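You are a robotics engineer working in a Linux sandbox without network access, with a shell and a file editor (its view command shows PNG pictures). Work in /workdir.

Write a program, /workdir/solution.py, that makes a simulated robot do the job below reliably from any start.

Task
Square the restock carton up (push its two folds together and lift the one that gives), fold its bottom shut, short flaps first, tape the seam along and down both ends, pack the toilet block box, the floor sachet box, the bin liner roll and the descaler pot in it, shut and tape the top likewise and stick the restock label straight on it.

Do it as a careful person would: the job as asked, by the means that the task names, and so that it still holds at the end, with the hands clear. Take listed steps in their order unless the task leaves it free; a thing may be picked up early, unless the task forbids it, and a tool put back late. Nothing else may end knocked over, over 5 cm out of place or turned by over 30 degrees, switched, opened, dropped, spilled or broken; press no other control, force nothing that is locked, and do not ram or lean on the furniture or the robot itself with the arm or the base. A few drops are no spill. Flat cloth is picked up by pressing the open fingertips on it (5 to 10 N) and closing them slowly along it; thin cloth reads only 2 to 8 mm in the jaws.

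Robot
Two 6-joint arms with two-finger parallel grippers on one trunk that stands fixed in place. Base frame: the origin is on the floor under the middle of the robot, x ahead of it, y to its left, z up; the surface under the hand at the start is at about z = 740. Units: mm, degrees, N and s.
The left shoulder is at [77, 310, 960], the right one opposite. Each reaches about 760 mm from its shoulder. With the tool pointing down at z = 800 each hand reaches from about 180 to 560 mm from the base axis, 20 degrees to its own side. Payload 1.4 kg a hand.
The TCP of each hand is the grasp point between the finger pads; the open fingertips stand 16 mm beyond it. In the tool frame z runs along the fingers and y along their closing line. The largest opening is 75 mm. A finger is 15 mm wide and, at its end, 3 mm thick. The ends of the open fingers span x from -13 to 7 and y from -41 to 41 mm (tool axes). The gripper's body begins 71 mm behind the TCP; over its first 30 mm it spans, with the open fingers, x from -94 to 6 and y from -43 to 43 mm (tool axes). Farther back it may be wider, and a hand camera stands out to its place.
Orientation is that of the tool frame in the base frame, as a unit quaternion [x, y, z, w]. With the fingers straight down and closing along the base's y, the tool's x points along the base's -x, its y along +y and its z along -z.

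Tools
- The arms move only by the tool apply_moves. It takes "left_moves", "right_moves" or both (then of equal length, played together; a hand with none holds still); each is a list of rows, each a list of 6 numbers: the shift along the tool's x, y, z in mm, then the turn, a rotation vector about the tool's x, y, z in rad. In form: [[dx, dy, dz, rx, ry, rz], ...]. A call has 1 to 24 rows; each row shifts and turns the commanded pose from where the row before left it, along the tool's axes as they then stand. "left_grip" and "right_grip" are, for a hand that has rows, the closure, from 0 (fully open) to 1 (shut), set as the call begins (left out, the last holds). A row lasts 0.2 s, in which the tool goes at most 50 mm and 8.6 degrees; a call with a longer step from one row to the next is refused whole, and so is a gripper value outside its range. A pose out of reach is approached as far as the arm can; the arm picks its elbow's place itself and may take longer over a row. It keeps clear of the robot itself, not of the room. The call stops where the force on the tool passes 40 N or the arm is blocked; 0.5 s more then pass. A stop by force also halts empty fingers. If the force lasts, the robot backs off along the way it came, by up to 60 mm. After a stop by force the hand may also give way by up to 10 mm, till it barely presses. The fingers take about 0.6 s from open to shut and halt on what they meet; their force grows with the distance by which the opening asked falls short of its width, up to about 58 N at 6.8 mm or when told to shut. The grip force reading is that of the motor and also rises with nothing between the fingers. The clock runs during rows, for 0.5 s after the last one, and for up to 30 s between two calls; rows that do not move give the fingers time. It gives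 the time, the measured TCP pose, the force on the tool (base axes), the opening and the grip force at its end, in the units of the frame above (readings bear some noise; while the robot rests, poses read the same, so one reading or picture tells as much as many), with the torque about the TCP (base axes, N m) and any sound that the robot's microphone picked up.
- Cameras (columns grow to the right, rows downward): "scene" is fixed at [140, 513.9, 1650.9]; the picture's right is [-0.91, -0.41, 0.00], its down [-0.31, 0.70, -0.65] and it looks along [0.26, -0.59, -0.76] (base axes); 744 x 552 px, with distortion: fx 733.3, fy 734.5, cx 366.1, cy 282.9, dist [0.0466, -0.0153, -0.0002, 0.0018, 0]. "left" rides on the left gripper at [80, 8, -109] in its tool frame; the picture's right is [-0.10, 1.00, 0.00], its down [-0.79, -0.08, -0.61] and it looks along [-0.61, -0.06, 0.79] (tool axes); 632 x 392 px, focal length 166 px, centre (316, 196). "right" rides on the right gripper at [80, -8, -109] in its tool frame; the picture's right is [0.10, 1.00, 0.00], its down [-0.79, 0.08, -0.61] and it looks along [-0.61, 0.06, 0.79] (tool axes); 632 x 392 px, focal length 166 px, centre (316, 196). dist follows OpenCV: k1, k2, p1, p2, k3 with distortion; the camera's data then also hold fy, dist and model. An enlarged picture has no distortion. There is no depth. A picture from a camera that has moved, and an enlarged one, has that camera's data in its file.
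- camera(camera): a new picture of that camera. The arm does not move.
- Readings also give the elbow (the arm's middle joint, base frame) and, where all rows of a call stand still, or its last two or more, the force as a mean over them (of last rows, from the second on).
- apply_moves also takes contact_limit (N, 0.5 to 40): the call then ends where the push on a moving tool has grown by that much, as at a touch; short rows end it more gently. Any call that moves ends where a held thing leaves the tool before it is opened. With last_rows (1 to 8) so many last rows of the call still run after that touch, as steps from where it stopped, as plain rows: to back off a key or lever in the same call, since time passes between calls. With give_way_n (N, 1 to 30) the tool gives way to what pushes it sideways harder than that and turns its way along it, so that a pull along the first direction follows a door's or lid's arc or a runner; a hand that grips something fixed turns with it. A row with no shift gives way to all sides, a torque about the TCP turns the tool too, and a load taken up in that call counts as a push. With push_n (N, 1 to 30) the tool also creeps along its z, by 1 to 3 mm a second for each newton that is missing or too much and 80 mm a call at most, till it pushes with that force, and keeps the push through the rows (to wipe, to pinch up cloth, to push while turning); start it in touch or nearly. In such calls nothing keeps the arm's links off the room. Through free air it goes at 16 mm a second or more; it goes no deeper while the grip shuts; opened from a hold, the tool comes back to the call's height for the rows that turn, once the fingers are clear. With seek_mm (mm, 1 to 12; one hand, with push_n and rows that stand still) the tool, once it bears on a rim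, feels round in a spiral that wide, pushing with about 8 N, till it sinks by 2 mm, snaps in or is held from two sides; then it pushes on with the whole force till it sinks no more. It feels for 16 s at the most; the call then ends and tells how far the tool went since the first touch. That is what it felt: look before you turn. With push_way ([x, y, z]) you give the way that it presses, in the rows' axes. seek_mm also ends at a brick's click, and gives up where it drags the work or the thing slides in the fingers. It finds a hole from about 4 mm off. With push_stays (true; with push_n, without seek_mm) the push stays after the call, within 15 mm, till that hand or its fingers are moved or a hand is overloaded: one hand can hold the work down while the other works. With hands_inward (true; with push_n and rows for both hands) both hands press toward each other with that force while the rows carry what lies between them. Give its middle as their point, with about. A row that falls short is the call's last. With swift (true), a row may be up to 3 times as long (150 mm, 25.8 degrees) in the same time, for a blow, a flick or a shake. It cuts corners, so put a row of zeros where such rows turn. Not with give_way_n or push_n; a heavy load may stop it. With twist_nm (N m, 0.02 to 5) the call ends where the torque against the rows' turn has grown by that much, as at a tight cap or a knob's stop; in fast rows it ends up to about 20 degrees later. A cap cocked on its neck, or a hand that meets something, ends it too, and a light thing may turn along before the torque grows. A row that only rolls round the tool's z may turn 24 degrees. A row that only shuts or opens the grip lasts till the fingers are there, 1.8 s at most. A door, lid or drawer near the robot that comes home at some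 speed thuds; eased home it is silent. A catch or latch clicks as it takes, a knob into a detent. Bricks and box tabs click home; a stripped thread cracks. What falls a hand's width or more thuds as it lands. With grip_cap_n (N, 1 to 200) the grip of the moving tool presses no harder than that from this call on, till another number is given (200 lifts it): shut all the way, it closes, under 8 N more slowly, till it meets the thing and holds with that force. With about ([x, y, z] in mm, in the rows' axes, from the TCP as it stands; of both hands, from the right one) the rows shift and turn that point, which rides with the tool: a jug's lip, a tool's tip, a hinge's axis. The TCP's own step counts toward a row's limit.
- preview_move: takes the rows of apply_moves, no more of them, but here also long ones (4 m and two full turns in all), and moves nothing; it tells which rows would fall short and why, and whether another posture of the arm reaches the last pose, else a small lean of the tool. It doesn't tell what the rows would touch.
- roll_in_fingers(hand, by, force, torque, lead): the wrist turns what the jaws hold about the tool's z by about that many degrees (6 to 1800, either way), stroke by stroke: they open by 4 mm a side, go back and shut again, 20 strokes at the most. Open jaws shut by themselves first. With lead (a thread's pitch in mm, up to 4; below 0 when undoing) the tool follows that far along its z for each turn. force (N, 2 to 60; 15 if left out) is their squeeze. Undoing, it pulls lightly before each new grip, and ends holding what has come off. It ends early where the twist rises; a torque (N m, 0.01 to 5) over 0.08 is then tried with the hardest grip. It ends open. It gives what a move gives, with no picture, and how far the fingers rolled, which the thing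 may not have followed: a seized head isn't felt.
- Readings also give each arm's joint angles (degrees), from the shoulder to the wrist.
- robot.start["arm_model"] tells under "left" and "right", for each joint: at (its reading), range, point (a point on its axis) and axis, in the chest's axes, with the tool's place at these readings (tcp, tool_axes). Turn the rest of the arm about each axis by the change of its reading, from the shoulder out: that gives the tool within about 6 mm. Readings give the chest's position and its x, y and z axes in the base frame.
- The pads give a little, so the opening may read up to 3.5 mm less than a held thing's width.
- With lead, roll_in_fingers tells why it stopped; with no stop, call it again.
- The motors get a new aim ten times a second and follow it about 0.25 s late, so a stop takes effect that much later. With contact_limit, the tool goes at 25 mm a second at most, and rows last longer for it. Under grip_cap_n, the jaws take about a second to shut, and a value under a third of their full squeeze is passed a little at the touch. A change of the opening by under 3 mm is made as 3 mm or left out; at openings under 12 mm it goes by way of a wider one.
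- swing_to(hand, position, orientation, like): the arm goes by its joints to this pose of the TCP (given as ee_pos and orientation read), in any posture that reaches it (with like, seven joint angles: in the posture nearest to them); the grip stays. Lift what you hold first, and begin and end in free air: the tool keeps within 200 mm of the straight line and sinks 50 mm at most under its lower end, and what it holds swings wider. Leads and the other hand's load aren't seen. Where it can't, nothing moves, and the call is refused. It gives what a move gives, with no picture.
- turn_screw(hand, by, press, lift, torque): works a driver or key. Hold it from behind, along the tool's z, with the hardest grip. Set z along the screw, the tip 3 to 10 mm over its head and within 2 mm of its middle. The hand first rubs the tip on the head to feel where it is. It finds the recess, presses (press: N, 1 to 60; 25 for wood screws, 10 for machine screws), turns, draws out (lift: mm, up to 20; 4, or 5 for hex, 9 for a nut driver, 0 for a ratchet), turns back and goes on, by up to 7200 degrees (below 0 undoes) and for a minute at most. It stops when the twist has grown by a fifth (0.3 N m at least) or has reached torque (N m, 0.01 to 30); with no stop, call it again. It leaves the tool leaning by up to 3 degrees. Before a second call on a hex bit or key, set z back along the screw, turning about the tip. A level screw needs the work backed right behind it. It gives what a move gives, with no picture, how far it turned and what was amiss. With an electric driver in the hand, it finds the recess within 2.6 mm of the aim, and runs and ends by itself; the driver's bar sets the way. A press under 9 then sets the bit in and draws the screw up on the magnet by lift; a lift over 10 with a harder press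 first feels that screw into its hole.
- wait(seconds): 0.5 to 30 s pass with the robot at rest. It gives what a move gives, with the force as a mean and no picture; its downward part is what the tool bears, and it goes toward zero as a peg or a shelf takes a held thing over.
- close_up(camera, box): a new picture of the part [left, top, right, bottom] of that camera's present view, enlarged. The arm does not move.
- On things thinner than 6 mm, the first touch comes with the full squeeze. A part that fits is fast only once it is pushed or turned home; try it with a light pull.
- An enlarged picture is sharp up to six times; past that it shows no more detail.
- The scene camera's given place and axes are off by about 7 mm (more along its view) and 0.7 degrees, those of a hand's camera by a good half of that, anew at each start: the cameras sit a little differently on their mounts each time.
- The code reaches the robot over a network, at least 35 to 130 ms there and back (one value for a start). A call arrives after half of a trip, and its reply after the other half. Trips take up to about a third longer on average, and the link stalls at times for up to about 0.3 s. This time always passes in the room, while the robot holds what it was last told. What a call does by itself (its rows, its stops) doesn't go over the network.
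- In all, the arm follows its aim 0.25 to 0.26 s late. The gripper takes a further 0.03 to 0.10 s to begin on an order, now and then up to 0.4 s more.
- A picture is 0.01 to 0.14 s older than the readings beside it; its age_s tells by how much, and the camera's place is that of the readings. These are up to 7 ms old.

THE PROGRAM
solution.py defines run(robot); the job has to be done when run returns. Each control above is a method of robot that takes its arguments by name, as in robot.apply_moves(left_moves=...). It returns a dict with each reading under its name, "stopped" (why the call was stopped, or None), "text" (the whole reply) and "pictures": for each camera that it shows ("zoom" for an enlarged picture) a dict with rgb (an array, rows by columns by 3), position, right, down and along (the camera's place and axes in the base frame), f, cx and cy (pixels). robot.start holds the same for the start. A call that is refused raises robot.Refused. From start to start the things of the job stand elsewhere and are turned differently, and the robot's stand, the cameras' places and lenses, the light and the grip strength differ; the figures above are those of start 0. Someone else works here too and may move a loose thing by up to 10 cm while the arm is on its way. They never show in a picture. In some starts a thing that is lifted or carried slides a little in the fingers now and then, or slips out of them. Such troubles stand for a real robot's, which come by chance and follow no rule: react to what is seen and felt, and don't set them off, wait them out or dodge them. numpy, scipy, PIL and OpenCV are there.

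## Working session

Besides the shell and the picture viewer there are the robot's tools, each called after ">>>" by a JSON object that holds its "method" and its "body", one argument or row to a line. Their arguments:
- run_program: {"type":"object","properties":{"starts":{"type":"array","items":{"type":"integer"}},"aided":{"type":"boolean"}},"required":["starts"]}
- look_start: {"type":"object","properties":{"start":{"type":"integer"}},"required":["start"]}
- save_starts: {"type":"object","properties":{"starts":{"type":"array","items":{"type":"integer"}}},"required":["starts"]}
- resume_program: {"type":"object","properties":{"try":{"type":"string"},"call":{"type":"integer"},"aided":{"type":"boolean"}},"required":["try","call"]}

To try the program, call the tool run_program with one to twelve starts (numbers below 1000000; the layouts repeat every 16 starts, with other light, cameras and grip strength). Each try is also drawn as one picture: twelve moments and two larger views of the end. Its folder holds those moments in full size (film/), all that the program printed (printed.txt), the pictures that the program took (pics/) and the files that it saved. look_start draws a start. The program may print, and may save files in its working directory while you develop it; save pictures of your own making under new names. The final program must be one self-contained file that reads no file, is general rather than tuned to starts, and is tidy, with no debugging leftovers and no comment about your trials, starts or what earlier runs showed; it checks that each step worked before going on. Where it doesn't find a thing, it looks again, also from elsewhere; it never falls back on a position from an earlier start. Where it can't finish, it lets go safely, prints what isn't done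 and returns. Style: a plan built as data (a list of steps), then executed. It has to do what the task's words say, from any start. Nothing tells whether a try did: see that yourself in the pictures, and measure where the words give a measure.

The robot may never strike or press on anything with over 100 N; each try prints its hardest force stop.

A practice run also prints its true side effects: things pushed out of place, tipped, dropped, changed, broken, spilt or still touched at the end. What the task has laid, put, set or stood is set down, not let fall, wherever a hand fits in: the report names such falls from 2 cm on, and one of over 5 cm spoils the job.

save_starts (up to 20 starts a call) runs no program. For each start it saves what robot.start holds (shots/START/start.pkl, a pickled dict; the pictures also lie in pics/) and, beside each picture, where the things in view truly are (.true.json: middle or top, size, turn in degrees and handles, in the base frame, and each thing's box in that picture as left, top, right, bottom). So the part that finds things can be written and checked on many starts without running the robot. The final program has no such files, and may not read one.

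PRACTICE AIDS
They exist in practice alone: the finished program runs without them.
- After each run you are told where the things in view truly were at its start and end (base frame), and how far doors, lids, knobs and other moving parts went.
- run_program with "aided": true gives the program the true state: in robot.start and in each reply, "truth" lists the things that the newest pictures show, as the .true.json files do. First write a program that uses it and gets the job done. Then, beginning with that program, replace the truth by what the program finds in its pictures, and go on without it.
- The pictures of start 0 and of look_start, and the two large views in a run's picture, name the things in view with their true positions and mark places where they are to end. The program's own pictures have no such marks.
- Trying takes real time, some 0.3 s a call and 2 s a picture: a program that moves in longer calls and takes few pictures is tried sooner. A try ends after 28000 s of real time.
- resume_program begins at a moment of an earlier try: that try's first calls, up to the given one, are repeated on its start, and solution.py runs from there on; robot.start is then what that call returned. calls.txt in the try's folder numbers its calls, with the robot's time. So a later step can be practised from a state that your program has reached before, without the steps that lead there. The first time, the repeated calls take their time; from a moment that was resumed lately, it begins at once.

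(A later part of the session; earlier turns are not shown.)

```bash
cd /workdir && sed -n 341,660p job.py; cat devjob.py solution.py
```

```text
        self.go(left, track[2:4], push=-6 * UP, mm=6, deg=3)
        self.go(right, shifted(bar[1] @ pose(-20 * UP), 80 * UP), push=NONE, mm=12)
        self.go(left, track[4], push=-5 * UP, mm=6, deg=3)
        self.reform(upper=(88, 88, 55, 0))
        self.watch('bent')
        self.go(left, track[5], push=NONE, mm=8, deg=4)
        self.box, self.maybe = goal, [(box, self.form)]
        self.go(left, track[6:8], mm=10, deg=3)
        self.go(left, track[8], push=-5 * UP, mm=6, deg=3)
        self.watch('turned')
        self.look('carton', 40, 20, [right])

    def shut_near(self):
        """Press the near flap shut with the right hand, once the carton stands as taping needs it."""
        left, right = self.arms
        goal = self.facing(self.station, self.box[2, 3], TAPING)
        self.note('off goal', step(goal, self.box) * [1, 1, 1, 57, 57, 57])
        if np.linalg.norm(step(goal, self.box) * [1, 1, 0, 0, 0, 200]) > 45:
            self.let_go()
            self.move_carton(goal)
        angles = np.r_[30, 45, 57, 70, 80, 90]
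        points, normals = self.flap_point(2, angles, 64, -70)
        forces = -normals * np.array([0, 0, 3, 5, 6, 9])[:, None]
        shapes = [self.shape(upper=(90, 90, max(a, 55) + 8, self.form.upper[3])) + [left.body()] for a in angles]
        track = self.stroke(right, points, shapes, right.hand(0, 20), 'fold a long flap')
        self.reach(right, track[0], 0)
        self.go(right, track[1:3], push=forces[1:3], mm=8)
        if left.push.any():
            self.go(left, left.aim, push=NONE, width=30)
            self.go(left, left.aim @ pose(-60 * UP), mm=12)
        self.go(right, track[3:], push=forces[3:], mm=8)
        self.watch('near shut')
        self.bears(right, 'the near flap does')
        self.reform(upper=(90, 90, 90, self.form.upper[3]))
        self.look('carton', arms=[left])

    def bend_far(self):
        """Bend the far flap in with the left hand, far enough to stay leaning."""
        left, right = self.arms
        if self.form.upper[3]:
            return
        track = self.pinch_track(3, [0, 0, 25, 50, 70, 50, 36, 36], np.array([self.box] * 8), [[right.body()]] * 8)
        self.reach(left, track[0], 50)
        self.go(left, track[1], mm=15)
        self.pinch(left)
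        self.go(left, track[2:5], push=np.outer([-5, -5, -5], UP), mm=6, deg=3)
        self.reform(upper=(90, 90, 90, 36))
        self.watch('bent')
        self.go(left, track[5:7], push=NONE, mm=8, deg=4)
        self.go(left, left.aim, width=30)
        self.go(left, track[7], mm=12)

    def shut_far(self):
        """Shut the far flap with the open left hand, which then bears on both sides of the seam."""
        left, right, box = self.left, self.right, self.box
        angles = np.r_[10, 30, 45, 60, 75, 90]
        points, normals = self.flap_point(3, angles, 64, 85)
        tilt, flip = grid(np.arange(0, 61, 10), [0, 180])
        tracks = pose(points + 22 * box[:3, 1] - 2 * normals, leaning(heading(box[:3, 0]) + 180, tilt, flip)[:, None], TIP)
        track = self.best(left, tracks, [self.shape(upper=SHUT) + [right.body()]] * 6, left.hand(44, 25), 'hold the flaps')
        self.reach(left, track[0], 44)
        self.go(left, track[1:], push=-normals[1:] * np.array([0, 2.5, 5, 6.5, 10])[:, None], mm=8)
        self.move({left: left.aim, right: right.aim}, {left: -15 * UP, right: NONE})
        self.go(right, shifted(right.aim, 40 * UP), mm=12)
        self.watch('held')
        self.bears(left, 'the long flaps do')
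        self.reform(upper=SHUT)
        self.look('carton', arms=[right])

    def roll(self, frame, path, hold, cant=0):
        """Lead the gun's roller along rows of (x, z, lean, push along the seam, push down), while the left
        hand keeps the carton where it is. Returns how often the tape was heard to unroll."""
        left, right, seam = self.left, self.right, frame[:3, 0]
        x, z, lean, along, down = np.transpose(path)
        self.move({right: gun_pose(frame, x, z, lean, cant) @ TAPING_GRIP, left: [left.aim] * len(x)},
                  {right: np.outer(along, seam) - np.outer(down, UP), left: -np.outer(0.65 * along, seam) - hold * UP}, mm=7, deg=3)
        self.roller(path[-1])
        if np.linalg.norm(right.working - place(right.aim, right.point)) > 28:
            raise Failed('the roller is stuck')
        return self.heard.count('rip')

    def hold_aside(self):
        """Move the left hand from the seam to where it holds the carton out of the tape gun's way."""
        left, right, box = self.left, self.right, self.box
        ahead = [(10, 10, 95), (60, 10, 110), (112, 10, 128), (144, 0, 145), (134, -20, 155), (134, -62, 155), (140, -60, 115)]
        bodies = [right.body(gun_pose(box, *row) @ TAPING_GRIP, berth=70) for row in ahead]
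        x, k = grid([20, 60, 95], np.flatnonzero(STANCES[:, 2, 2] < -0.5))
        spots = pose(place(box, np.c_[x, 0 * x - 55, 0 * x + TOP + 2]), STANCES[k], TIP)
        hold = self.best(left, spots[:, None], [self.shape() + bodies], left.hand(0, 30), 'hold the carton', -x / 200)[0]
        self.go(left, left.aim, push=NONE)
        self.go(left, shifted(left.aim, 25 * UP + 10 * box[:3, 0]), mm=10)
        self.reach(left, shifted(hold, 25 * UP), 0)
        self.go(left, hold, mm=8)
        self.go(left, hold, push=-8 * UP)
        self.watch('half')

    def tape(self):
        """Roll one strip up the near end wall, along the seam and down the far end wall, and cut it there."""
        left, right, box = self.left, self.right, self.box
        self.fetch('tape gun', right, TAPING_GRIP)
        right.point = place(np.linalg.inv(TAPING_GRIP), NONE)
        self.reach(right, gun_pose(box, -165, -66, 80) @ TAPING_GRIP)
        self.roll(box, [(-135, -66, 80, 0, 0), (-133, -66, 80, 5, 0)], 15)
        frame = box @ pose([place(np.linalg.inv(box), right.working)[0] + 133, 0, 0])
        near = self.roll(frame, [(-133, -7, 80, 5, -0.8)], 15)
        if not near:
            raise Failed('the tape does not take on the end wall')
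        self.roll(frame, [(-135, -7, 80, 0, 0), (-141, 0, 82, 0, 0), (-139, 20, 85, 0, 0), (-128, 28, 88, 0, 0), (-111, 28, 90, 0, 0)], 15)
        along = self.roll(frame, [(-111, 14, 90, 0, 1), (-111, 11, 90, 0, 7)], 12)
        frame = frame @ pose([0, 0, place(np.linalg.inv(box), right.working)[2] - TOP - 11])
        along += self.roll(frame, [(-60, 11, 92, 0.5, 7)], 12) + self.roll(frame, [(10, 11, 95, 0.5, 7)], 12)
        self.hold_aside()
        along += self.roll(frame, [(112, 11, 128, 0.5, 7)], 8)
        self.roll(frame, [(112, 12, 130, 0, 0), (120, 24, 134, 0, 0), (140, 20, 140, 0, 0), (150, 2, 148, 0, 0), (148, -16, 155, 0, 0)], 12, 3)
        far = self.roll(frame, [(136, -16, 155, 0, 0), (134, -16, 155, -4.5, 0)], 15, 3)
        frame = frame @ pose([place(np.linalg.inv(frame), right.working)[0] - 134, 0, 0])
        far += self.roll(frame, [(134, -66, 155, -4.5, 0.5)], 15, 3)
        self.note('rips', near, along, far)
        for lean in (130, 122, 114):
            self.roll(frame, [(max(136, 122 + 12 * cos(lean) + 28.6 * sin(lean)), -64, lean, -4.5, 0)], 15)
            if 'snap' in self.heard:
                break
        self.roll(frame, [(140, -62, lean, 0, 0), (160, -50, 125, 0, 0), (165, 35, 115, 0, 0)], 5)
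        self.go(left, left.aim, push=NONE)
        self.go(left, shifted(left.aim, 40 * UP), mm=10)
        self.reform(taped=True)
        self.watch('taped')
        self.park(left)
        self.set_down()
        views = self.look('carton', 40, 15)
        self.watch('taped2', 400)
        seam = self.shows(views, place(self.box, dotted(rectangle(-115, 115, -8, 8, TOP), 10)[0]), 'orange')
        self.note('seam', seam)
        if seam < 0.6 or not far:
            raise Failed('the tape does not cover the seam and both ends')


class Job(Closing):
    """The whole job."""

    def labelling(self, box):
        """The best way to lay the label on the carton at this pose: its score, the arm and the grip."""
        tilt, skew, flip = grid([15, 22, 29, 36], np.arange(-45, 46, 15), [1, -1])
        grips = pose([0, -44, 0], spin(UP, skew) @ axes(np.c_[0 * tilt, cos(tilt), -sin(tilt)], flip[:, None] * [1, 0, 0]), TIP)
        picks, puts, ways = self.at['label'] @ grips, box @ LABEL_PLACE @ grips, []
        room = [[*TRUNK, *self.room(), *self.shape(box)]] * 3
        for arm in self.arms:
            scores = np.minimum(*[arm.rate(np.stack([T @ pose(-50 * UP), T, shifted(T, 70 * UP)], 1), room, arm.hand(width, bare))
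                                  for T, width, bare in ((picks, 24, 30), (puts, 10, 50))])
            scores = np.where(scores > 0, scores.clip(None, 0.9) - np.abs(skew) / 100 - np.abs(tilt - 25) / 100, scores - 1)
            ways.append((scores.max(), arm, grips[scores.argmax()]))
        return max(ways, key=lambda way: way[0])

    def present(self):
        """Move the carton to where a hand can lay the label on it."""
        x, y, turn = grid([-40, 0, 40], [-80, -40, 0], [75, 90, 105])
        boxes = pose(np.c_[self.station + np.c_[x, y], 0 * x + UPRIGHT], spin(UP, turn))
        rim = place(boxes, dotted(rectangle(-122, 122, -87, 87, 0), 60)[0])
        boxes = boxes[(clearance(rim, 0, self.room()[1:]) > 20) & (self.inside(rim).min(1) > 0)]
        merits = [self.labelling(box)[0] - np.linalg.norm(step(self.box, box) * [1, 1, 1, 0, 0, 100]) / 600 for box in boxes]
        if merits and max(merits) > self.labelling(self.box)[0] + 0.1:
            self.move_carton(boxes[np.argmax(merits)])

    def peel_label(self):
        """Pinch the label by its free end and lift it off its feeder."""
        if self.label:
            return
        score, arm, grip = self.labelling(self.box)
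        self.note('label', arm.name, 'score', score, grip[:3, 2])
        if score < -1:
            raise Failed('no hand can bring the label to the carton')
        self.park(self.other(arm))
        self.reach(arm, self.at['label'] @ grip @ pose(-50 * UP), 26)
        self.confirm('label', [arm])
        pick = self.at['label'] @ grip
        self.go(arm, pick, mm=10)
        self.settle(arm, place(pick, TIP))
        self.go(arm, arm.aim, width=0)
        self.watch('pinched', 300, pick[:3, 3], arm.name)
        self.go(arm, shifted(pick, 95 * UP), mm=6)
        self.watch('peeled', 300, arm.tip, arm.name)
        points = place(self.at['label'], filled(LABEL))
        left_behind = self.shows(self.glance(points, arms=[arm]), points, 'white')
        self.note('left behind', left_behind)
        if left_behind > 0.7:
            raise Failed('the label is still on its feeder')
        x, y = grid([-30, 0, 30], [0, 30])
        arm.held = np.c_[place(np.linalg.inv(grip), np.c_[x, y - 10, -25 - y]), np.full(6, 22)]
        self.label = arm, grip

    def dabbing(self, arm, points, others):
        """The best track in which a fingertip comes down on these points of the label, and its score."""
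        points = place(self.box @ LABEL_PLACE, np.c_[points, np.zeros(len(points))])
        stances = STANCES[STANCES[:, 2, 2] < -0.5]
        tracks = pose(points, stances[:, None], TIP)
        scores = arm.rate(tracks, [[*TRUNK, *self.room(), *self.shape(), *others]] * len(points), arm.hand(0, 30))
        scores = np.where(scores > 0, scores.clip(None, 1) - stances[:, 2, 2], scores)
        self.note('dab', arm.name, 'score', scores.max(), stances[scores.argmax(), :, 2])
        return tracks[scores.argmax()], scores.max()

    def press(self, arm, T):
        self.go(arm, [shifted(T, 22 * UP), shifted(T, 6 * UP)], mm=16)
        self.go(arm, [T, T], push=np.outer([2, 7], -UP))

    def lift(self, arm):
        self.go(arm, [arm.aim, shifted(arm.aim, 22 * UP)], push=np.zeros((2, 3)), mm=11)

    def lay_label(self):
        """Bring the label's hanging end down on the carton first, lay the rest after it, and hold it
        down with the other hand while the fingers come off its glue."""
        if not self.label:
            return
        arm, grip = self.label
        helper, droop = self.other(arm), np.array([60, 44, 33, 22, 11, 0])
        way = self.box @ LABEL_PLACE @ pose(np.c_[0 * droop, 97 - 97 * cos(droop.clip(0, 44)), 105 * sin(droop)]) @ grip
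        self.reach(arm, way[0])
        self.watch('over', 400)
        arm.held = NOTHING
        self.go(arm, way[1:], mm=6)
        self.go(arm, arm.aim, push=-3 * UP)
        self.watch('laid', 400)
        track, score = self.dabbing(helper, [(0, 30)], [arm.body(width=12, berth=60)])
        if score > 0:
            self.reach(helper, shifted(track[0], 22 * UP), 0)
            self.press(helper, track[0])
        self.go(arm, arm.aim, push=NONE, width=12)
        self.label = None
        self.watch('opened', 400)
        self.go(arm, [way[-1] @ pose(-25 * UP), way[-1] @ pose(-60 * UP)], mm=6)
        self.watch('let go', 400)
        self.lift(helper)

    def smooth_label(self):
        """Press the label down all over, and see that it lies on the carton's top."""
        self.clear()
        self.look('carton')
        points = [(0, 0), (24, -38), (-24, -38), (-24, 0), (-24, 38), (24, 38), (24, 0)]
        arm, (track, score) = max(((arm, self.dabbing(arm, points, [])) for arm in self.arms), key=lambda way: way[1][1])
        if score <= 0:
            raise Failed('no hand can reach the label')
        self.reach(arm, shifted(track[0], 22 * UP), 0)
        for T in track:
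            self.press(arm, T)
            self.lift(arm)
        self.watch('dabbed', 400)
        T, shares = MODELS['stuck label'].fit(self.look('carton'), self.box @ LABEL_PLACE, 30, 20)
        off = step(self.box @ LABEL_PLACE, T)
        self.note('stuck', off[:2], np.degrees(off[5]), shares * 100)
        if shares[0] < 0.6:
            raise Failed('the label is not on the carton')
        if abs(np.degrees(off[5])) > 8:
            print(f'The label is stuck {abs(np.degrees(off[5])):.0f} degrees askew.')


class Step(NamedTuple):
    what: str
    action: Callable
    args: tuple = ()
    back: int = 0       # how many earlier steps a failure undoes


def closing(end):
    return [Step('lay the tape gun ready', Job.ready_gun),
            Step(f'fold the short {end} flaps in', Job.fold_short),
            Step(f'bend the near {end} flap over them', Job.bend_near, back=1),
            Step(f'shut the near {end} flap', Job.shut_near),
            Step(f'bend the far {end} flap', Job.bend_far, back=1),
            Step(f'shut the far {end} flap', Job.shut_far, back=2),
            Step(f'tape the {end}', Job.tape, back=6)]


PLAN = [Step('find the things', Job.take_stock),
        Step('make room for the carton', Job.make_room),
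        Step('square the carton up', Job.square_up, back=1),
        Step('stand it bottom up', Job.stand_up, (ON_FLAPS, FOLDING)),
        *closing('bottom'),
        Step('lay the carton on its side', Job.turn_over),
        Step('stand it on its bottom', Job.stand_up, (UPRIGHT, PACKING)),
        *[Step(f'pack the {name}', Job.pack, (name,)) for name in GOODS],
        *closing('top'),
        Step('put the tape gun back', Job.return_gun),
        Step('turn the carton for the label', Job.present),
        Step('peel the label off', Job.peel_label),
        Step('lay the label on the carton', Job.lay_label),
        Step('press the label down', Job.smooth_label),
        Step('draw the hands clear', Job.clear)]
TRIES = 5


def execute(job, k=0):
    failures = [0] * len(PLAN)
    while k < len(PLAN):
        what, action, args, back = PLAN[k]
        job.attempt = failures[k]
        job.begin(k, what)
        try:
            action(job, *args)
            k += 1
        except (Failed, job.robot.Refused) as trouble:
            print(f'Could not {what}: {trouble}.')
            job.trouble(trouble)
            failures[k] += 1
            job.recover()
            if failures[k] == TRIES:
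                print('Not done: ' + '; '.join(later.what for later in PLAN[k:]) + '.')
                return
            k -= back
    print('The job is done.')


def run(robot):
    execute(Job(robot))
import sys,pickle,builtins,traceback,os,resource
from job import *
np.set_printoptions(precision=1,suppress=True,linewidth=200)
def log(*a):
    with open('log.txt','a') as f: builtins.print(*[round(float(v),2) if isinstance(v,(float,np.floating)) else v for v in a],file=f)
OFF0={'left':np.array([-.65,.2,.6,1.85,-2.05,-4.75]),'right':np.array([.1,.05,-.45,-4.85,.35,-1.6])}
BASE0={'left':np.array([10.3,-1,3.2]),'right':np.array([-20.5,1.9,1.])}
PIV={'left top':(120,0,46.5),'right top':(-120,0,46.5),'back top':(0,85,51),'front top':(0,-85,51),'left bottom':(120,0,-46.5),'right bottom':(-120,0,-46.5),'back bottom':(0,85,-51),'front bottom':(0,-85,-51)}
def kabsch(A,B):
    A,B=np.array(A,float),np.array(B,float); R=Rotation.align_vectors(B-B.mean(0),A-A.mean(0))[0].as_matrix(); return pose(B.mean(0),R,A.mean(0))
class Dev(Job):
    n=0; t=0; truth={}; last=None; shown=()
    def __getstate__(s): return {k:v for k,v in s.__dict__.items() if k not in('robot','last')}
    def note(s,*a): log('  ',*a)
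    def begin(s,k,what): s.k=k; log('#####',k,what,'t',s.t,'call',s.n,'MB',resource.getrusage(0).ru_maxrss//1000); s.mark()
    def trouble(s,e):
        log('!!!!! TROUBLE',repr(e)[:300],[f.lineno for f in traceback.extract_tb(e.__traceback__)])
        s.troubles=getattr(s,'troubles',0)+1
        s.watch('trouble',800,None if 'carton' in s.at else [450,-130,780])
        if s.troubles>getattr(s,'most',6): raise SystemError('enough')
    def take(s,r):
        super().take(r); s.last=r; s.t=r.get('time_s',s.t)
        if r.get('pictures') and not getattr(s,'pictured',0): s.truth={}
        s.pictured=bool(r.get('pictures'))
        s.truth={**s.truth,**{t['name']:t for t in r.get('truth',[])}}
        if hasattr(s,'started'): s.n+=1
        extra=[l for l in r.get('text','').split('\n') if l and not l.startswith(('time_s','chest','left_','right_','left joints','right joints','stops so far','Camera','camera','The picture','zoom')) and 'rip' not in l]
        if extra and not r.get('pictures'): log('  >>',s.n,s.t,str(extra)[:300])
        return r
    def move(s,*a,**k):
        if s.t>getattr(s,'until',1500): raise SystemError('time is up')
        try: super().move(*a,**k)
        finally:
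            with open('all.txt','a') as f: builtins.print(s.n,s.t,*[f'| {a.name[0]} {place(a.now,a.point).round()} e{(place(a.now,a.point)-place(a.aim,a.point)).round()} P{np.round(a.push)} F{a.force.round()} w{a.width:.0f} q{a.q.round()}' for a in s.arms],file=f)
    def mark(s,tag=''):
        os.makedirs('st',exist_ok=True); pickle.dump(s,open(f'st/{s.n}.pkl','wb'))
        if tag: log('== mark',s.n,tag)
    def zoom_at(s,c,X,size):
        from vis import proj
        if c=='scene': p=s.scene; Wd,Hd=744,552
        else:
            a=getattr(s,c); k=a.side; T=a.now; R=T[:3,:3]; Wd,Hd=632,392
            p=dict(position=T[:3,3]+R@[80,8*k,-109],right=R@[-.098*k,.995,0],down=R@[-.79,-.078*k,-.608],along=R@[-.605,-.06*k,.794],f=166,cx=316,cy=196)
        u,v=proj(p,np.array(X,float)); z=(np.array(X)-p['position'])@p['along']
        if not np.isfinite(u): u,v,z=316,196,1
        w=min(p['f']*size/z,Wd); hh=w*Hd/Wd
        u=np.clip(u,w/2,Wd-w/2); v=np.clip(v,hh/2,Hd-hh/2)
        return s.take(s.robot.close_up(camera=c,box=[int(b) for b in (u-w/2,v-hh/2,u+w/2,v+hh/2)]))
    def true_box(s):
        A,B=[],[]
        for k,p in PIV.items():
            t=s.truth.get(f'restock carton {k} flap')
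            if t: A.append(p); B.append(t['pivot'])
        return kabsch(A,B) if len(A)>=3 else None
    def true_pose(s,n):
        if n=='carton':
            T=s.true_box()
            if T is None: return None
            return T
        if n=='flat carton':
            t=s.truth.get('restock carton'); return t and pose(np.array(t['centre']),spin(UP,t['yaw']+180.))
        t=next((t for k,t in s.truth.items() if k.endswith({'label':'restock label'}.get(n,n))),None)
        if not t: return None
        return pose(np.array(t['handles'][0]),spin(UP,t['yaw']),HANDLE) if 'gun' in n else pose(np.array(t['centre']),spin(UP,t['yaw']))
    def sighted(s,name,views,T,shares):
        Q=s.true_pose(name); s.ns=getattr(s,'ns',0)+1
        log('  see',s.ns,name,len(views),T[:3,3].round(),round(heading(T[:3,0])),(shares*100).round(),*(() if Q is None else ('ERR',(T-Q)[:3,3].round(),round(wrap(heading(T[:3,0])-heading(Q[:3,0]),180),1))))
        if len(views)<8: os.makedirs('see',exist_ok=True); pickle.dump(dict(name=name,views=views,guess=s.at[name],T=T,Q=Q,form=s.form,maybe=s.maybe,truth=s.truth,at=s.at),open(f'see/{s.ns}.pkl','wb'))
    def roller(s,row): Tape(s).L(str(tuple(round(float(v),1) for v in row)))
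    def upright(s):
        T=s.true_box()
        if T is not None:
            x=T[:3,0]*np.sign(T[:3,0]@s.box[:3,0]); s.box=pose(T[:3,3],axes(UP,x))
    def watch(s,tag,size=650,at=None,cam='scene'):
        s.shown=next((v for f in traceback.extract_stack() for k,v in (('pack',tuple(GOODS)),('_label',('restock label',))) if f.name.endswith(k)),())
        r=s.zoom_at(cam,s.box[:3,3]+[0,0,40] if at is None else at,size)
        os.makedirs('w',exist_ok=True); cv2.imwrite(f'w/{s.n:04d} {tag}.png',r['pictures']['zoom']['rgb'][...,::-1])
        log(f'{tag} #{s.n} t{s.t:.0f}',*[f'| {a.name[0]} {a.tip.round()} err {(a.tip-place(a.aim,TIP)).round()} F{a.force.round()} w{a.width:.0f}' for a in s.arms])
        T=s.true_box(); ang={n[15:].replace(' flap','').replace(' wall','W').replace(' bottom','B').replace(' top','T').replace('ront','').replace('ack','').replace('eft','').replace('ight',''):round(t['now']) for n,t in s.truth.items() if n.startswith('restock carton') and 'now' in t}
        log('     ',*(() if T is None else (T[:3,3].round(),'hd',round(heading(T[:3,0])),'z',(T[:3,2]*100).round())),' '.join(f'{k}{v}' for k,v in sorted(ang.items())),*[(k[:5],t['centre'],t['yaw'],t['tilt']) for k,t in s.truth.items() if any(k.endswith(n) for n in s.shown)])
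        s.mark()
def load(robot,run,call):
    s=pickle.load(open(f'/workdir/runs/{run}/st/{call}.pkl','rb')); s.robot=robot; s.n=call
    Rig.take(s,robot.start); return s
def fresh(robot,cache=True):
    s=Dev(robot); s.started=True; s.cache=cache
    s.scene={k:np.array(v) if isinstance(v,list) else v for k,v in robot.start['pictures']['scene'].items() if k!='rgb'}
    return s
def stock(s):
    import time
    f='/workdir/sv/c%s.pkl'%os.getcwd().split('start')[-1]
    if s.cache and os.path.exists(f):
        cal,s.at=pickle.load(open(f,'rb')); s.gun_home=s.at['tape gun']
        for a,c in zip(s.arms,cal): a.offset,a.base,a.lens,a.tint,a.eye,a.focal=c; s.rest(a)
    else:
        t=time.process_time(); Job.take_stock(s); log('stock',s.t,'cpu',time.process_time()-t)
        pickle.dump(([(a.offset,a.base,a.lens,a.tint,a.eye,a.focal) for a in s.arms],s.at),open(f,'wb'))
PLAN[0]=PLAN[0]._replace(action=stock)
def guard(f):
    def run(robot):
        try: f(robot)
        except Exception: log(traceback.format_exc()[-700:])
    return run
def true_gun(j):
    t=j.truth.get('red tape gun')
    return t and (t['centre'],t['yaw'],t['tilt'],t['handles'],t['size'])
class Tape:
    def __init__(s,j): s.j=j; s.u=j.box[:3,0]
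    def L(s,tag):
        j=s.j; R=j.right; G=np.linalg.inv(j.box)@R.now@np.linalg.inv(TAPING_GRIP); A=np.linalg.inv(j.box)@R.aim@np.linalg.inv(TAPING_GRIP)
        log(tag,f'#{j.n} roller',G[:3,3]-[0,0,53],'err',G[:3,3]-A[:3,3],'gam',round(np.degrees(np.arctan2(-G[2,0],G[0,0]))),'tilt',(G[:3,2][[0,2]]*57.3),'F',R.force@j.box[:3,:3],'w',R.width,'L',place(np.linalg.inv(j.box),j.left.tip).round(),'rip',j.heard.count('rip'),'SNAP'*j.heard.count('snap')); j.mark()
import os,sys; os.environ['OMP_NUM_THREADS']=os.environ['OPENBLAS_NUM_THREADS']='1'; sys.path.insert(0,'/workdir')
from devjob import *
cv2.setNumThreads(1)
@guard
def run(robot):
    j=fresh(robot); execute(j,0)
```

```bash
cd /workdir && sed -n 274,296p sight.py; cat ghost.py; cat gall.sh g6.py last.sh q1.py
```

```text
                    match = alignment(sample(view.grain(blur * scale), where), view.pixels(points[picks] + self.ways[picks], own) - where)
                else:
                    match = sample(view.colours, where) == self.colours[picks]
                counts = np.array([(match * known).sum(1), 0.8 * known.sum(1) + 0.2 * len(picks) / len(views)])
                sums[kind] += min(scale, 1.5) * unit(ray)[2] * counts / len(picks)
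        return 0.8 * sums[:, 0] / sums[:, 1].clip(1e-6)

    def moved(self, T, x, y, turn):
        """Poses off T in the table's plane; the turn is counted in mm at the rim."""
        return pose(T[:3, 3] + np.c_[x, y, 0 * x], spin(UP, np.degrees(turn / self.radius)) @ T[:3, :3])

    def polish(self, views, T, others):
        """Draw the lines onto the nearest edges, allowing each camera to be a little off. Returns the pose and its shares."""
        x, trials = np.zeros(3 + 6 * len(views)), np.r_[np.zeros((1, 9)), np.eye(9) * 0.2]
        doubt, across = np.r_[[20.0] * 3, np.ones(6 * len(views))], np.linspace(-2.5, 2.5, 31)[:, None]
        picks = [self.in_sight(self.edges, view, T, others) for view in views]
        for mm in np.geomspace(POL[0], POL[1], 14):
            normal, pull, seen = np.diag(doubt ** -2), -x / doubt ** 2, []
            for k, view in enumerate(views):
                own = np.r_[0:3, 3 + 6 * k:9 + 6 * k]
                near, points = x[own] + trials, self.edges[picks[k]]
                poses = view.T @ motion(near[:, 3:] * SLACK) @ np.linalg.inv(view.T) @ self.moved(T, *near[:, :3].T)
                seen.append(poses[:1])
"""kinematic ghost of the Job, for planning studies"""
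import os,traceback,sys,numpy as np,builtins,pickle
sys.path.insert(0,'/workdir')
from job import *
np.set_printoptions(precision=1,suppress=True,linewidth=200)
class Ghost(Job):
    def __init__(s,L=None):
        s.take=lambda r:r; s.rest=lambda a:None
        Job.__init__(s,type('R',(),{'start':{}})); del s.rest
        s.scores=[]; s.heard='snap rip'; s.loud=False
        for a in s.arms:
            a.read=a.joints(pose([300,400*a.side,1000],leaning(0,15,0)))[0]; a.width=40; s.rest(a)
            a.eye=pose([80,8*a.side,-109],axes([-.605,-.06*a.side,.794],[-.098*a.side,.995,0])); a.focal=166
        if L is not None: s.at=pickle.load(open('/workdir/sv/at.pkl','rb'))[L]; s.gun_home=s.at['tape gun']
    def note(s,*a):
        keys=[x if isinstance(x,str) else None for x in a]
        if 'score' in keys: s.scores.append((a[0],a[1][0],round(float(a[keys.index('score')+1]),2)))
        if s.loud: print('  ',*a)
    def watch(s,*a,**k): pass
    roller=sighted=watch
    def glance(s,*a,**k): return [0]
    def shows(s,v,p,c): return 0 if c=='white' else 1
    def settle(s,*a): pass
    realign=settle
    def locate(s,*a,**k): return True
    def move(s,tracks,push=None,width=None,**k):
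        for a,t in tracks.items():
            t=np.reshape(t,(-1,4,4)); q,room=a.joints(t)
            if room.min()<3:
                s.scores.append(('LOW',a.name[0],round(float(room.min()),1)))
                if room.min()<1 and os.environ.get('V'): print('   low',a.name,q[room.argmin()],[f.lineno for f in traceback.extract_stack() if f.filename.endswith(('job.py','scene.py'))])
            a.aim=t[-1]; a.read=q[-1]-a.offset
            if width and a in width: a.width=width[a] or {25:47,200:20}.get(k.get('grip_cap_n'),3 if len(t)==1 else 0)
Model.agreement=lambda s,p,*a: np.ones((2,len(p)))
Model.fit=lambda s,v,T,*a: (T,np.ones(2))
#!/bin/bash
export OMP_NUM_THREADS=1; (python3 g6.py ${1:-99} 0 1 2 3 4 5 6 7 > v/g1.txt 2>&1 & python3 g6.py ${1:-99} 8 9 10 11 12 13 14 15 > v/g2.txt 2>&1; wait); cat v/g1.txt v/g2.txt | sed -E 's/\[(8|18|20)\] bend:l0\.[0-9]+ //g; s/carr:/c/g; s/pack:/p/g; s/\[27\].* ([0-9]+s)/\1/'; date
from ghost import *
import time
LOUD=('make','square','lay the tape','pack','turn the','peel','lay the label','press','lay the carton','put')
def short(L,only=None):
    g=Ghost(L); o=[]; t0=time.time()
    for k,(name,f,args,_) in enumerate(PLAN):
        if not k: continue
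        g.scores=[]; e=''
        try: f(g,*args)
        except Failed as x: e=' FAILED '+str(x)+str([f.lineno for f in traceback.extract_tb(x.__traceback__)])
        loud=name.startswith(LOUD)
        s=[x for x in g.scores if x[0]!='LOW' and (loud or x[2]<.4)]; lo=[x[2] for x in g.scores if x[0]=='LOW']
        if s or e or lo: o.append(f'[{k}] '+' '.join(f'{x[0][:4]}:{x[1]}{x[2]}' for x in s)+(f' LOW{min(lo)}' if lo else '')+e)
        if e or k==only: break
    print(L,g.station,*o,f'{time.time()-t0:.0f}s',flush=True)
if __name__=='__main__':
    for L in map(int,sys.argv[2:]): short(L,int(sys.argv[1]))
#!/bin/bash
# last.sh START [fromline] : log of the newest run of that start
d=$(ls -d /workdir/runs/*_start$1 | tail -1); echo $d; tail -n +${2:-1} $d/log.txt | grep -v "^  see [1-9] " | sed 's/\[ */[/g; s/\. /  /g; s/\.\]/]/g; s/  */ /g' | cut -c1-${W:-230}; tail -5 $d/printed.txt
from ov2 import *
import glob,sight,time
from multiprocessing import Pool
def others(d):
    j=Job.__new__(Job); j.at=dict(d['at']); j.form=d['form']; n=d['name']
    return j.room(n)[1:]+(j.shape() if n!='carton' else [])
def kind(d):
    if d['name']!='carton': return d['name'][:6]
    f=d['form']; return 'c'+('side' if d['guess'][2,2]<.5 else 'up')+('T' if f.corner<90 else '')+(f'{f.upper[0]:.0f}-{f.upper[2]:.0f}' if f.upper[0] else '')+'o'*(f.lower[0]>0)
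def good(f):
    d=pickle.load(open(f,'rb')); Q=truth_pose(d)
    if Q is None or abs(Q[2,3]-d['guess'][2,3])>6 or np.trace(Q[:3,:3].T@d['guess'][:3,:3])<2.85 and d['name']=='carton' or np.linalg.norm((Q-d['guess'])[:3,3])>40: return None
    s,n=f.split('_start')[1].split('/see/')
    if s=='14' and int(n[:-4])>16: return None
    return d,Q
def one(f):
    r=good(f)
    if not r: return
    d,Q=r; o=others(d); n=d['name']; out=[]
    forms=[d['form']._replace(corner=c) for c in (76,81,86)] if n=='carton' and d['form'].corner<90 else [d['form']]
    G=pose([*Q[:2,3],d['guess'][2,3]],spin(UP,wrap(heading(Q[:3,0])-heading(d['guess'][:3,0]),180)*('pot' not in n))@d['guess'][:3,:3])
    a=hash(int(f.split('/')[-1][:-4]))*97.
    for G_ in (shifted(G,6*level(a)),shifted(G,55*level(a))):
        T,sh,m=max([(carton_model(G_,F) if n=='carton' else MODELS[n]).fit(d['views'],G_,14,6*('pot' not in n),o) for F in forms],key=lambda x:x[2])
        out+=[np.linalg.norm((T-Q)[:2,3]),abs(wrap(heading(T[:3,0])-heading(Q[:3,0]),180))*('pot' not in n),*sh*100]
    return kind(d),f,np.r_[out,np.linalg.norm((d['T']-Q)[:2,3]),abs(wrap(heading(d['T'][:3,0])-heading(Q[:3,0]),180))*('pot' not in n)]
if __name__=='__main__':
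    if len(sys.argv)>2: sight.POL[:]=eval(sys.argv[2])
    t=time.time(); R=[r for r in Pool(2).map(one,sorted(glob.glob(f'runs/{sys.argv[1]}_start*/see/*.pkl')),4) if r]
    pickle.dump(R,open('v/q1.pkl','wb'))
    for k in sorted({r[0] for r in R}):
        A=np.array([r[2] for r in R if r[0]==k]); W=A[A[:,4]>20]
        print(f'{k:10} n{len(A):3} mm {A[:,0].mean():.1f}/{A[:,0].max():.0f} (old {A[:,8].mean():.1f}/{A[:,8].max():.0f}) deg {A[:,1].mean():.1f}/{A[:,1].max():.0f} (old {A[:,9].mean():.1f}) col {A[:,2].min():.0f}-{np.median(A[:,2]):.0f} edge {A[:,3].min():.0f}-{np.median(A[:,3]):.0f}',*([f'| wrong col {np.median(W[:,6]):.0f}-{W[:,6].max():.0f} edge {np.median(W[:,7]):.0f}-{W[:,7].max():.0f}'] if len(W) else []))
    A=np.array([r[2] for r in R]); print('mean',A[:,[0,1,8,9]].mean(0)*10,round(time.time()-t),'s')
```

```bash
cd /workdir && cat ed.py; for s in 0 1 2 3 9 12; do echo "== $s"; grep -A1 -E "^turning|^set down" runs/061_start$s/log.txt | sed 's/\[ */[/g; s/\. /  /g; s/\.\]/]/g; s/  */ /g' | cut -c1-200 | head -8; done; grep "#####" runs/061_start2/log.txt | head -30
```

```text
def edit(f,*pairs):
    s=open(f).read()
    for a,b in pairs:
        assert s.count(a)==1,(s.count(a),a)
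        s=s.replace(a,b)
    open(f,'w').write(s)
== 0
turning #266 t489 | l [373 -53 970] err [7 -12 32] F[-3 1 -2] w75 | r [497 -232 947] err [-8 18 0] F[9 -7 -3] w0
 [447 -121 876] hd 138 z [-1 -0 -100] bB90 bW92 fB90 fT1 lB90 lT0 lW88 rB90 rW88
turning #268 t492 | l [407 -34 954] err [8 -10 22] F[-6 3 1] w75 | r [499 -229 951] err [-6 20 5] F[-1 -1 1] w0
 [448 -121 876] hd 138 z [0 0 -100] bB90 bT1 bW92 fB90 lB90 lT0 lW88 rB90 rW88
turning #270 t494 | l [438 -24 959] err [1 -13 80] F[-9 6 17] w73 | r [507 -224 936] err [-5 25 41] F[-3 -0 9] w0
 [461 -121 876] hd 137 z [-1 -0 -100] bB90 bW92 fB90 fT-2 lB90 lT0 lW88 rB90 rW88
set down #274 t497 | l [465 5 945] err [34 -7 92] F[2 0 18] w74 | r [519 -270 868] err [-0 1 -1] F[-9 8 1] w0
 [491 -96 885] hd 136 z [-13 -13 -98] bB90 bW92 fB90 fT-1 lB90 lT0 lW88 rB90 rW88
== 1
turning #270 t540 | l [395 -30 931] err [-2 5 -7] F[-4 5 -7] w74 | r [535 -239 939] err [-1 3 -7] F[6 -5 -2] w0
 [484 -117 903] hd 128 z [-41 -32 -86] bB90 fB90 fT1 lB90 lT0 lW88 rB90 rT0 rW88
turning #272 t542 | l [428 -17 926] err [-2 2 -6] F[-7 7 0] w74 | r [534 -244 943] err [-0 3 -3] F[-1 -0 -0] w0
 [488 -123 889] hd 117 z [-79 -39 -48] bB90 bW92 fB90 fT1 lB90 lT0 lW88 rT0 rW88
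turning #274 t544 | l [471 -8 878] err [1 2 -1] F[-6 7 1] w74 | r [538 -247 891] err [-1 3 -4] F[-0 -5 2] w0
 [493 -125 839] hd 104 z [-97 -25 0] bB90 bW92 fB90 fT1 lB90 lT0 lW88 rT0 rW88
set down #278 t548 | l [464 15 852] err [0 2 -1] F[4 -2 -4] w74 | r [546 -273 865] err [0 -1 -4] F[-9 7 3] w0
 [498 -128 829] hd 107 z [-96 -29 0] bB90 bW92 fB90 fT1 lB90 lT0 lW88 rT0 rW88
== 2
turning #185 t373 | l [352 -55 967] err [10 -13 28] F[1 -4 -3] w75 | r [473 -228 942] err [-16 17 -4] F[-0 1 -2] w0
 [429 -118 876] hd 141 z [0 0 -100] bB90 bW92 fB90 lB90 lT0 lW88 rB90 rT0 rW88
turning #187 t376 | l [388 -35 955] err [13 -11 24] F[-5 2 2] w75 | r [476 -229 949] err [-12 18 3] F[-5 4 1] w0
 [430 -119 876] hd 141 z [0 0 -100] bB90 bW92 fB90 lB90 lT0 lW88 rB90 rT0 rW88
turning #189 t378 | l [422 -24 961] err [7 -13 82] F[-11 6 21] w73 | r [484 -227 931] err [-10 21 36] F[-3 -1 9] w0
 [451 -125 876] hd 138 z [-0 -0 -100] bB90 bW92 fB90 fT-1 lB90 lW88 rB90 rT1 rW88
set down #193 t382 | l [444 4 948] err [35 -7 95] F[1 3 18] w74 | r [501 -268 881] err [-0 2 12] F[0 0 1] w0
 [478 -100 884] hd 137 z [-11 -12 -99] bB90 bW92 fB90 fT-1 lB90 lW88 rB90 rT2 rW88
== 3
== 9
turning #255 t484 | l [392 -35 929] err [-4 2 -9] F[-2 1 -5] w75 | r [533 -242 946] err [0 4 0] F[5 -5 -2] w0
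 [447 -169 872] hd 134 z [-74 -64 19] bB90 bW92 fB90 fT1 lB90 lT0 lW88 rT0 rW88
turning #257 t486 | l [416 -25 927] err [-14 -5 -5] F[-12 9 -2] w75 | r [534 -242 947] err [1 6 1] F[1 -2 1] w0
 [472 -137 881] hd 126 z [-79 -60 -16] bB90 bW92 fB90 fT1 lB90 lT0 lW88 rT0 rW88
turning #259 t489 | l [463 -13 882] err [-7 -3 3] F[-6 7 -1] w75 | r [542 -246 895] err [3 4 -0] F[-2 -1 1] w0
 [482 -134 836] hd 112 z [-92 -37 9] bB90 bT1 bW92 fB90 fT1 lB90 lT0 lW88 rT0
set down #263 t492 | l [464 13 852] err [-1 1 -1] F[5 -2 -2] w75 | r [547 -272 871] err [1 1 2] F[-10 8 2] w0
 [483 -136 829] hd 109 z [-95 -32 -0] bB90 bT1 bW92 fB90 fT1 lB90 lT0 lW88 rT0
== 12
##### 0 find the things t 0.0 call 0 MB 105
##### 1 make room for the carton t 0.0 call 0 MB 105
##### 2 square the carton up t 26.6 call 15 MB 147
##### 3 stand it bottom up t 90.1 call 46 MB 166
##### 4 lay the tape gun ready t 122.2 call 62 MB 166
##### 5 fold the short bottom flaps in t 141.0 call 75 MB 166
##### 6 bend the near bottom flap over them t 159.4 call 85 MB 171
##### 7 shut the near bottom flap t 196.9 call 104 MB 171
##### 8 bend the far bottom flap t 211.4 call 113 MB 171
##### 9 shut the far bottom flap t 232.8 call 123 MB 171
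##### 10 tape the bottom t 245.1 call 131 MB 171
##### 11 lay the carton on its side t 350.9 call 177 MB 201
##### 11 lay the carton on its side t 405.0 call 207 MB 201
##### 11 lay the carton on its side t 455.2 call 236 MB 201
##### 12 stand it on its bottom t 483.7 call 254 MB 201
##### 12 stand it on its bottom t 518.5 call 272 MB 201
##### 13 pack the toilet block box t 547.8 call 287 MB 201
##### 13 pack the toilet block box t 601.3 call 316 MB 201
##### 13 pack the toilet block box t 653.0 call 345 MB 201
##### 13 pack the toilet block box t 702.3 call 374 MB 201
```

```bash
cd /workdir && cat p4.py | head -40; cat ov2.py; cat g7.py
```

```text
from p2 import *
import time
H={'label':815,'tape gun':769,'flat carton':742,'leaflet':872.6,**{n:740+g.size[2]/2 for n,g in GOODS.items()}}
TN={'label':'restock label','tape gun':'red tape gun','flat carton':'flat','leaflet':'carton leaflet'}
SE={'label':((660,50),(180,260),-100,80),'tape gun':((500,-600),(330,220),0,70),'flat carton':((440,-150),(180,220),85,70),'leaflet':((680,-300),(240,280),-100,50)}
for L in map(int,sys.argv[1:]):
    arms,views,T=pickle.load(open(f'sv/{L}.pkl','rb'))
    for a in arms: a.tint=table_tint([v for v in views if v.arm is a])
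    o=f"{L} "
    for n,m in MODELS.items():
        c,reach,yaw,sw=SE.get(n,((460,130),(280,300),0,{'bin liner roll':90,'descaler pot':0}.get(n,180)))
        t=time.time(); P,sh=m.fit(views[::2] if n in GOODS else views,pose([*c,H[n]],spin(UP,yaw)),reach,sw); o+=f"|{n[:3]} {sh[0]*100:.0f} {sh[1]*100:.0f} "
        if TN.get(n,n) in T or n=='flat carton':
            Q=tpose(T,TN.get(n,n)); o+=f'{(P-Q)[0,3]:.0f},{(P-Q)[1,3]:.0f},{wrap(heading(P[:3,0])-heading(Q[:3,0]),180 if "roll" in n else 360)*("pot" not in n):.0f}'
        else: o+=f'at {P[:2,3]} {heading(P[:3,0]):.0f}'
    print(o,flush=True)
"""ov2.py RUN:n ...: overlay of saved sightings (cyan fit, red truth)"""
from devjob import *
from vis import mont
def truth_pose(d):
    T,Q=d['T'],d['Q']
    if Q is None or d['name']!='carton': return Q
    c=[Q@pose(NONE,R) for R in [np.eye(3),spin(UP,180),spin([1,0,0],180),spin([0,1,0],180)]]
    return max(c,key=lambda P:np.trace(P[:3,:3].T@d['guess'][:3,:3]))
def true_form(d):
    return d['form']
def overlay(d,full=0):
    ims=[]
    m=carton_model(d['guess'],d['form']) if d['name']=='carton' else MODELS[d['name']]
    for v in d['views'][:2]:
        im=v.rgb.copy()
        for T,c in((d['T'],(0,255,255)),(truth_pose(d),(255,0,0))):
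            if T is None: continue
            vis=~hidden(place(np.linalg.inv(T),v.T[:3,3]),m.edges,m.blocks)
            for p in v.pixels(m.edges[vis],T): cv2.circle(im,(int(p[0]),int(p[1])),1,c,-1)
        im[v.open==0]//=2
        ims+=[im]+[np.uint8(np.linalg.norm(v.edges,axis=-1).clip(0,1)*255)[...,None].repeat(3,-1)]*full
    return ims
def get(a):
    r,n=a.split(':'); r=r if '_' in r else sorted(x for x in os.listdir('runs') if x.endswith('_start'+r))[-1]
    return pickle.load(open(f'runs/{r}/see/{n}.pkl','rb'))
if __name__=='__main__':
    ims=[]
    for a in sys.argv[1:]: ims+=overlay(get(a),int(os.environ.get('E',0)))
    mont(ims,int(os.environ.get('C',2)),'v/a.png',float(os.environ.get('S',1)))
from ghost import *
def upto(L,n,loud=False):
    g=Ghost(L)
    for k,(name,f,args,_) in enumerate(PLAN[:n+1]):
        if not k: continue
        g.loud=loud and k==n
        try: f(g,*args)
        except Failed as x: print('FAILED',k,x); return g
    return g
def top(g,name):
    import cv2
    im=np.full((700,900,3),255,np.uint8)
    P=lambda p:(int(450-p[1]*.6),int(650-p[0]*.6))
    for c,R,h in g.room()[1:]+g.shape():
        pts=np.array([c+R@(h*s) for s in np.transpose(grid([-1,1],[-1,1],[-1,1]))]); hull=cv2.convexHull(np.array([P(p) for p in pts.clip(-3000,3000)]))
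        cv2.polylines(im,[hull],True,(0,0,0),1)
    cv2.polylines(im,[np.array([P(p) for p in place(g.at['table'],rectangle(-325,325,-600,600,0))])],True,(0,150,0),1)
    for n,T in g.at.items(): cv2.putText(im,n[:4],P(T[:3,3]),0,.45,(255,0,0),1)
    for a in g.arms:
        for c,r in zip(*a.spheres(a.q,a.hand())): cv2.circle(im,P(c),int(r*.6),(0,0,255),1)
    cv2.imwrite(name,im); return im
if __name__=='__main__':
    orig=Arm.route
    def route(s,goal,obs,hand,want=25):
        try: return orig(s,goal,obs,hand,want)
        except Failed:
            ends=np.array([s.joints(s.aim)[0],s.joints(goal)[0]]); print('ends',ends,clearance(*s.spheres(ends,hand),obs),s.aim[:3,3],goal[:3,3]); raise
    Arm.route=route
    ims=[top(upto(L,99),'v/t.png') for L in (0,5,11,13)]
    cv2.imwrite('v/a.png',np.vstack([np.hstack(ims[:2]),np.hstack(ims[2:])]))
```

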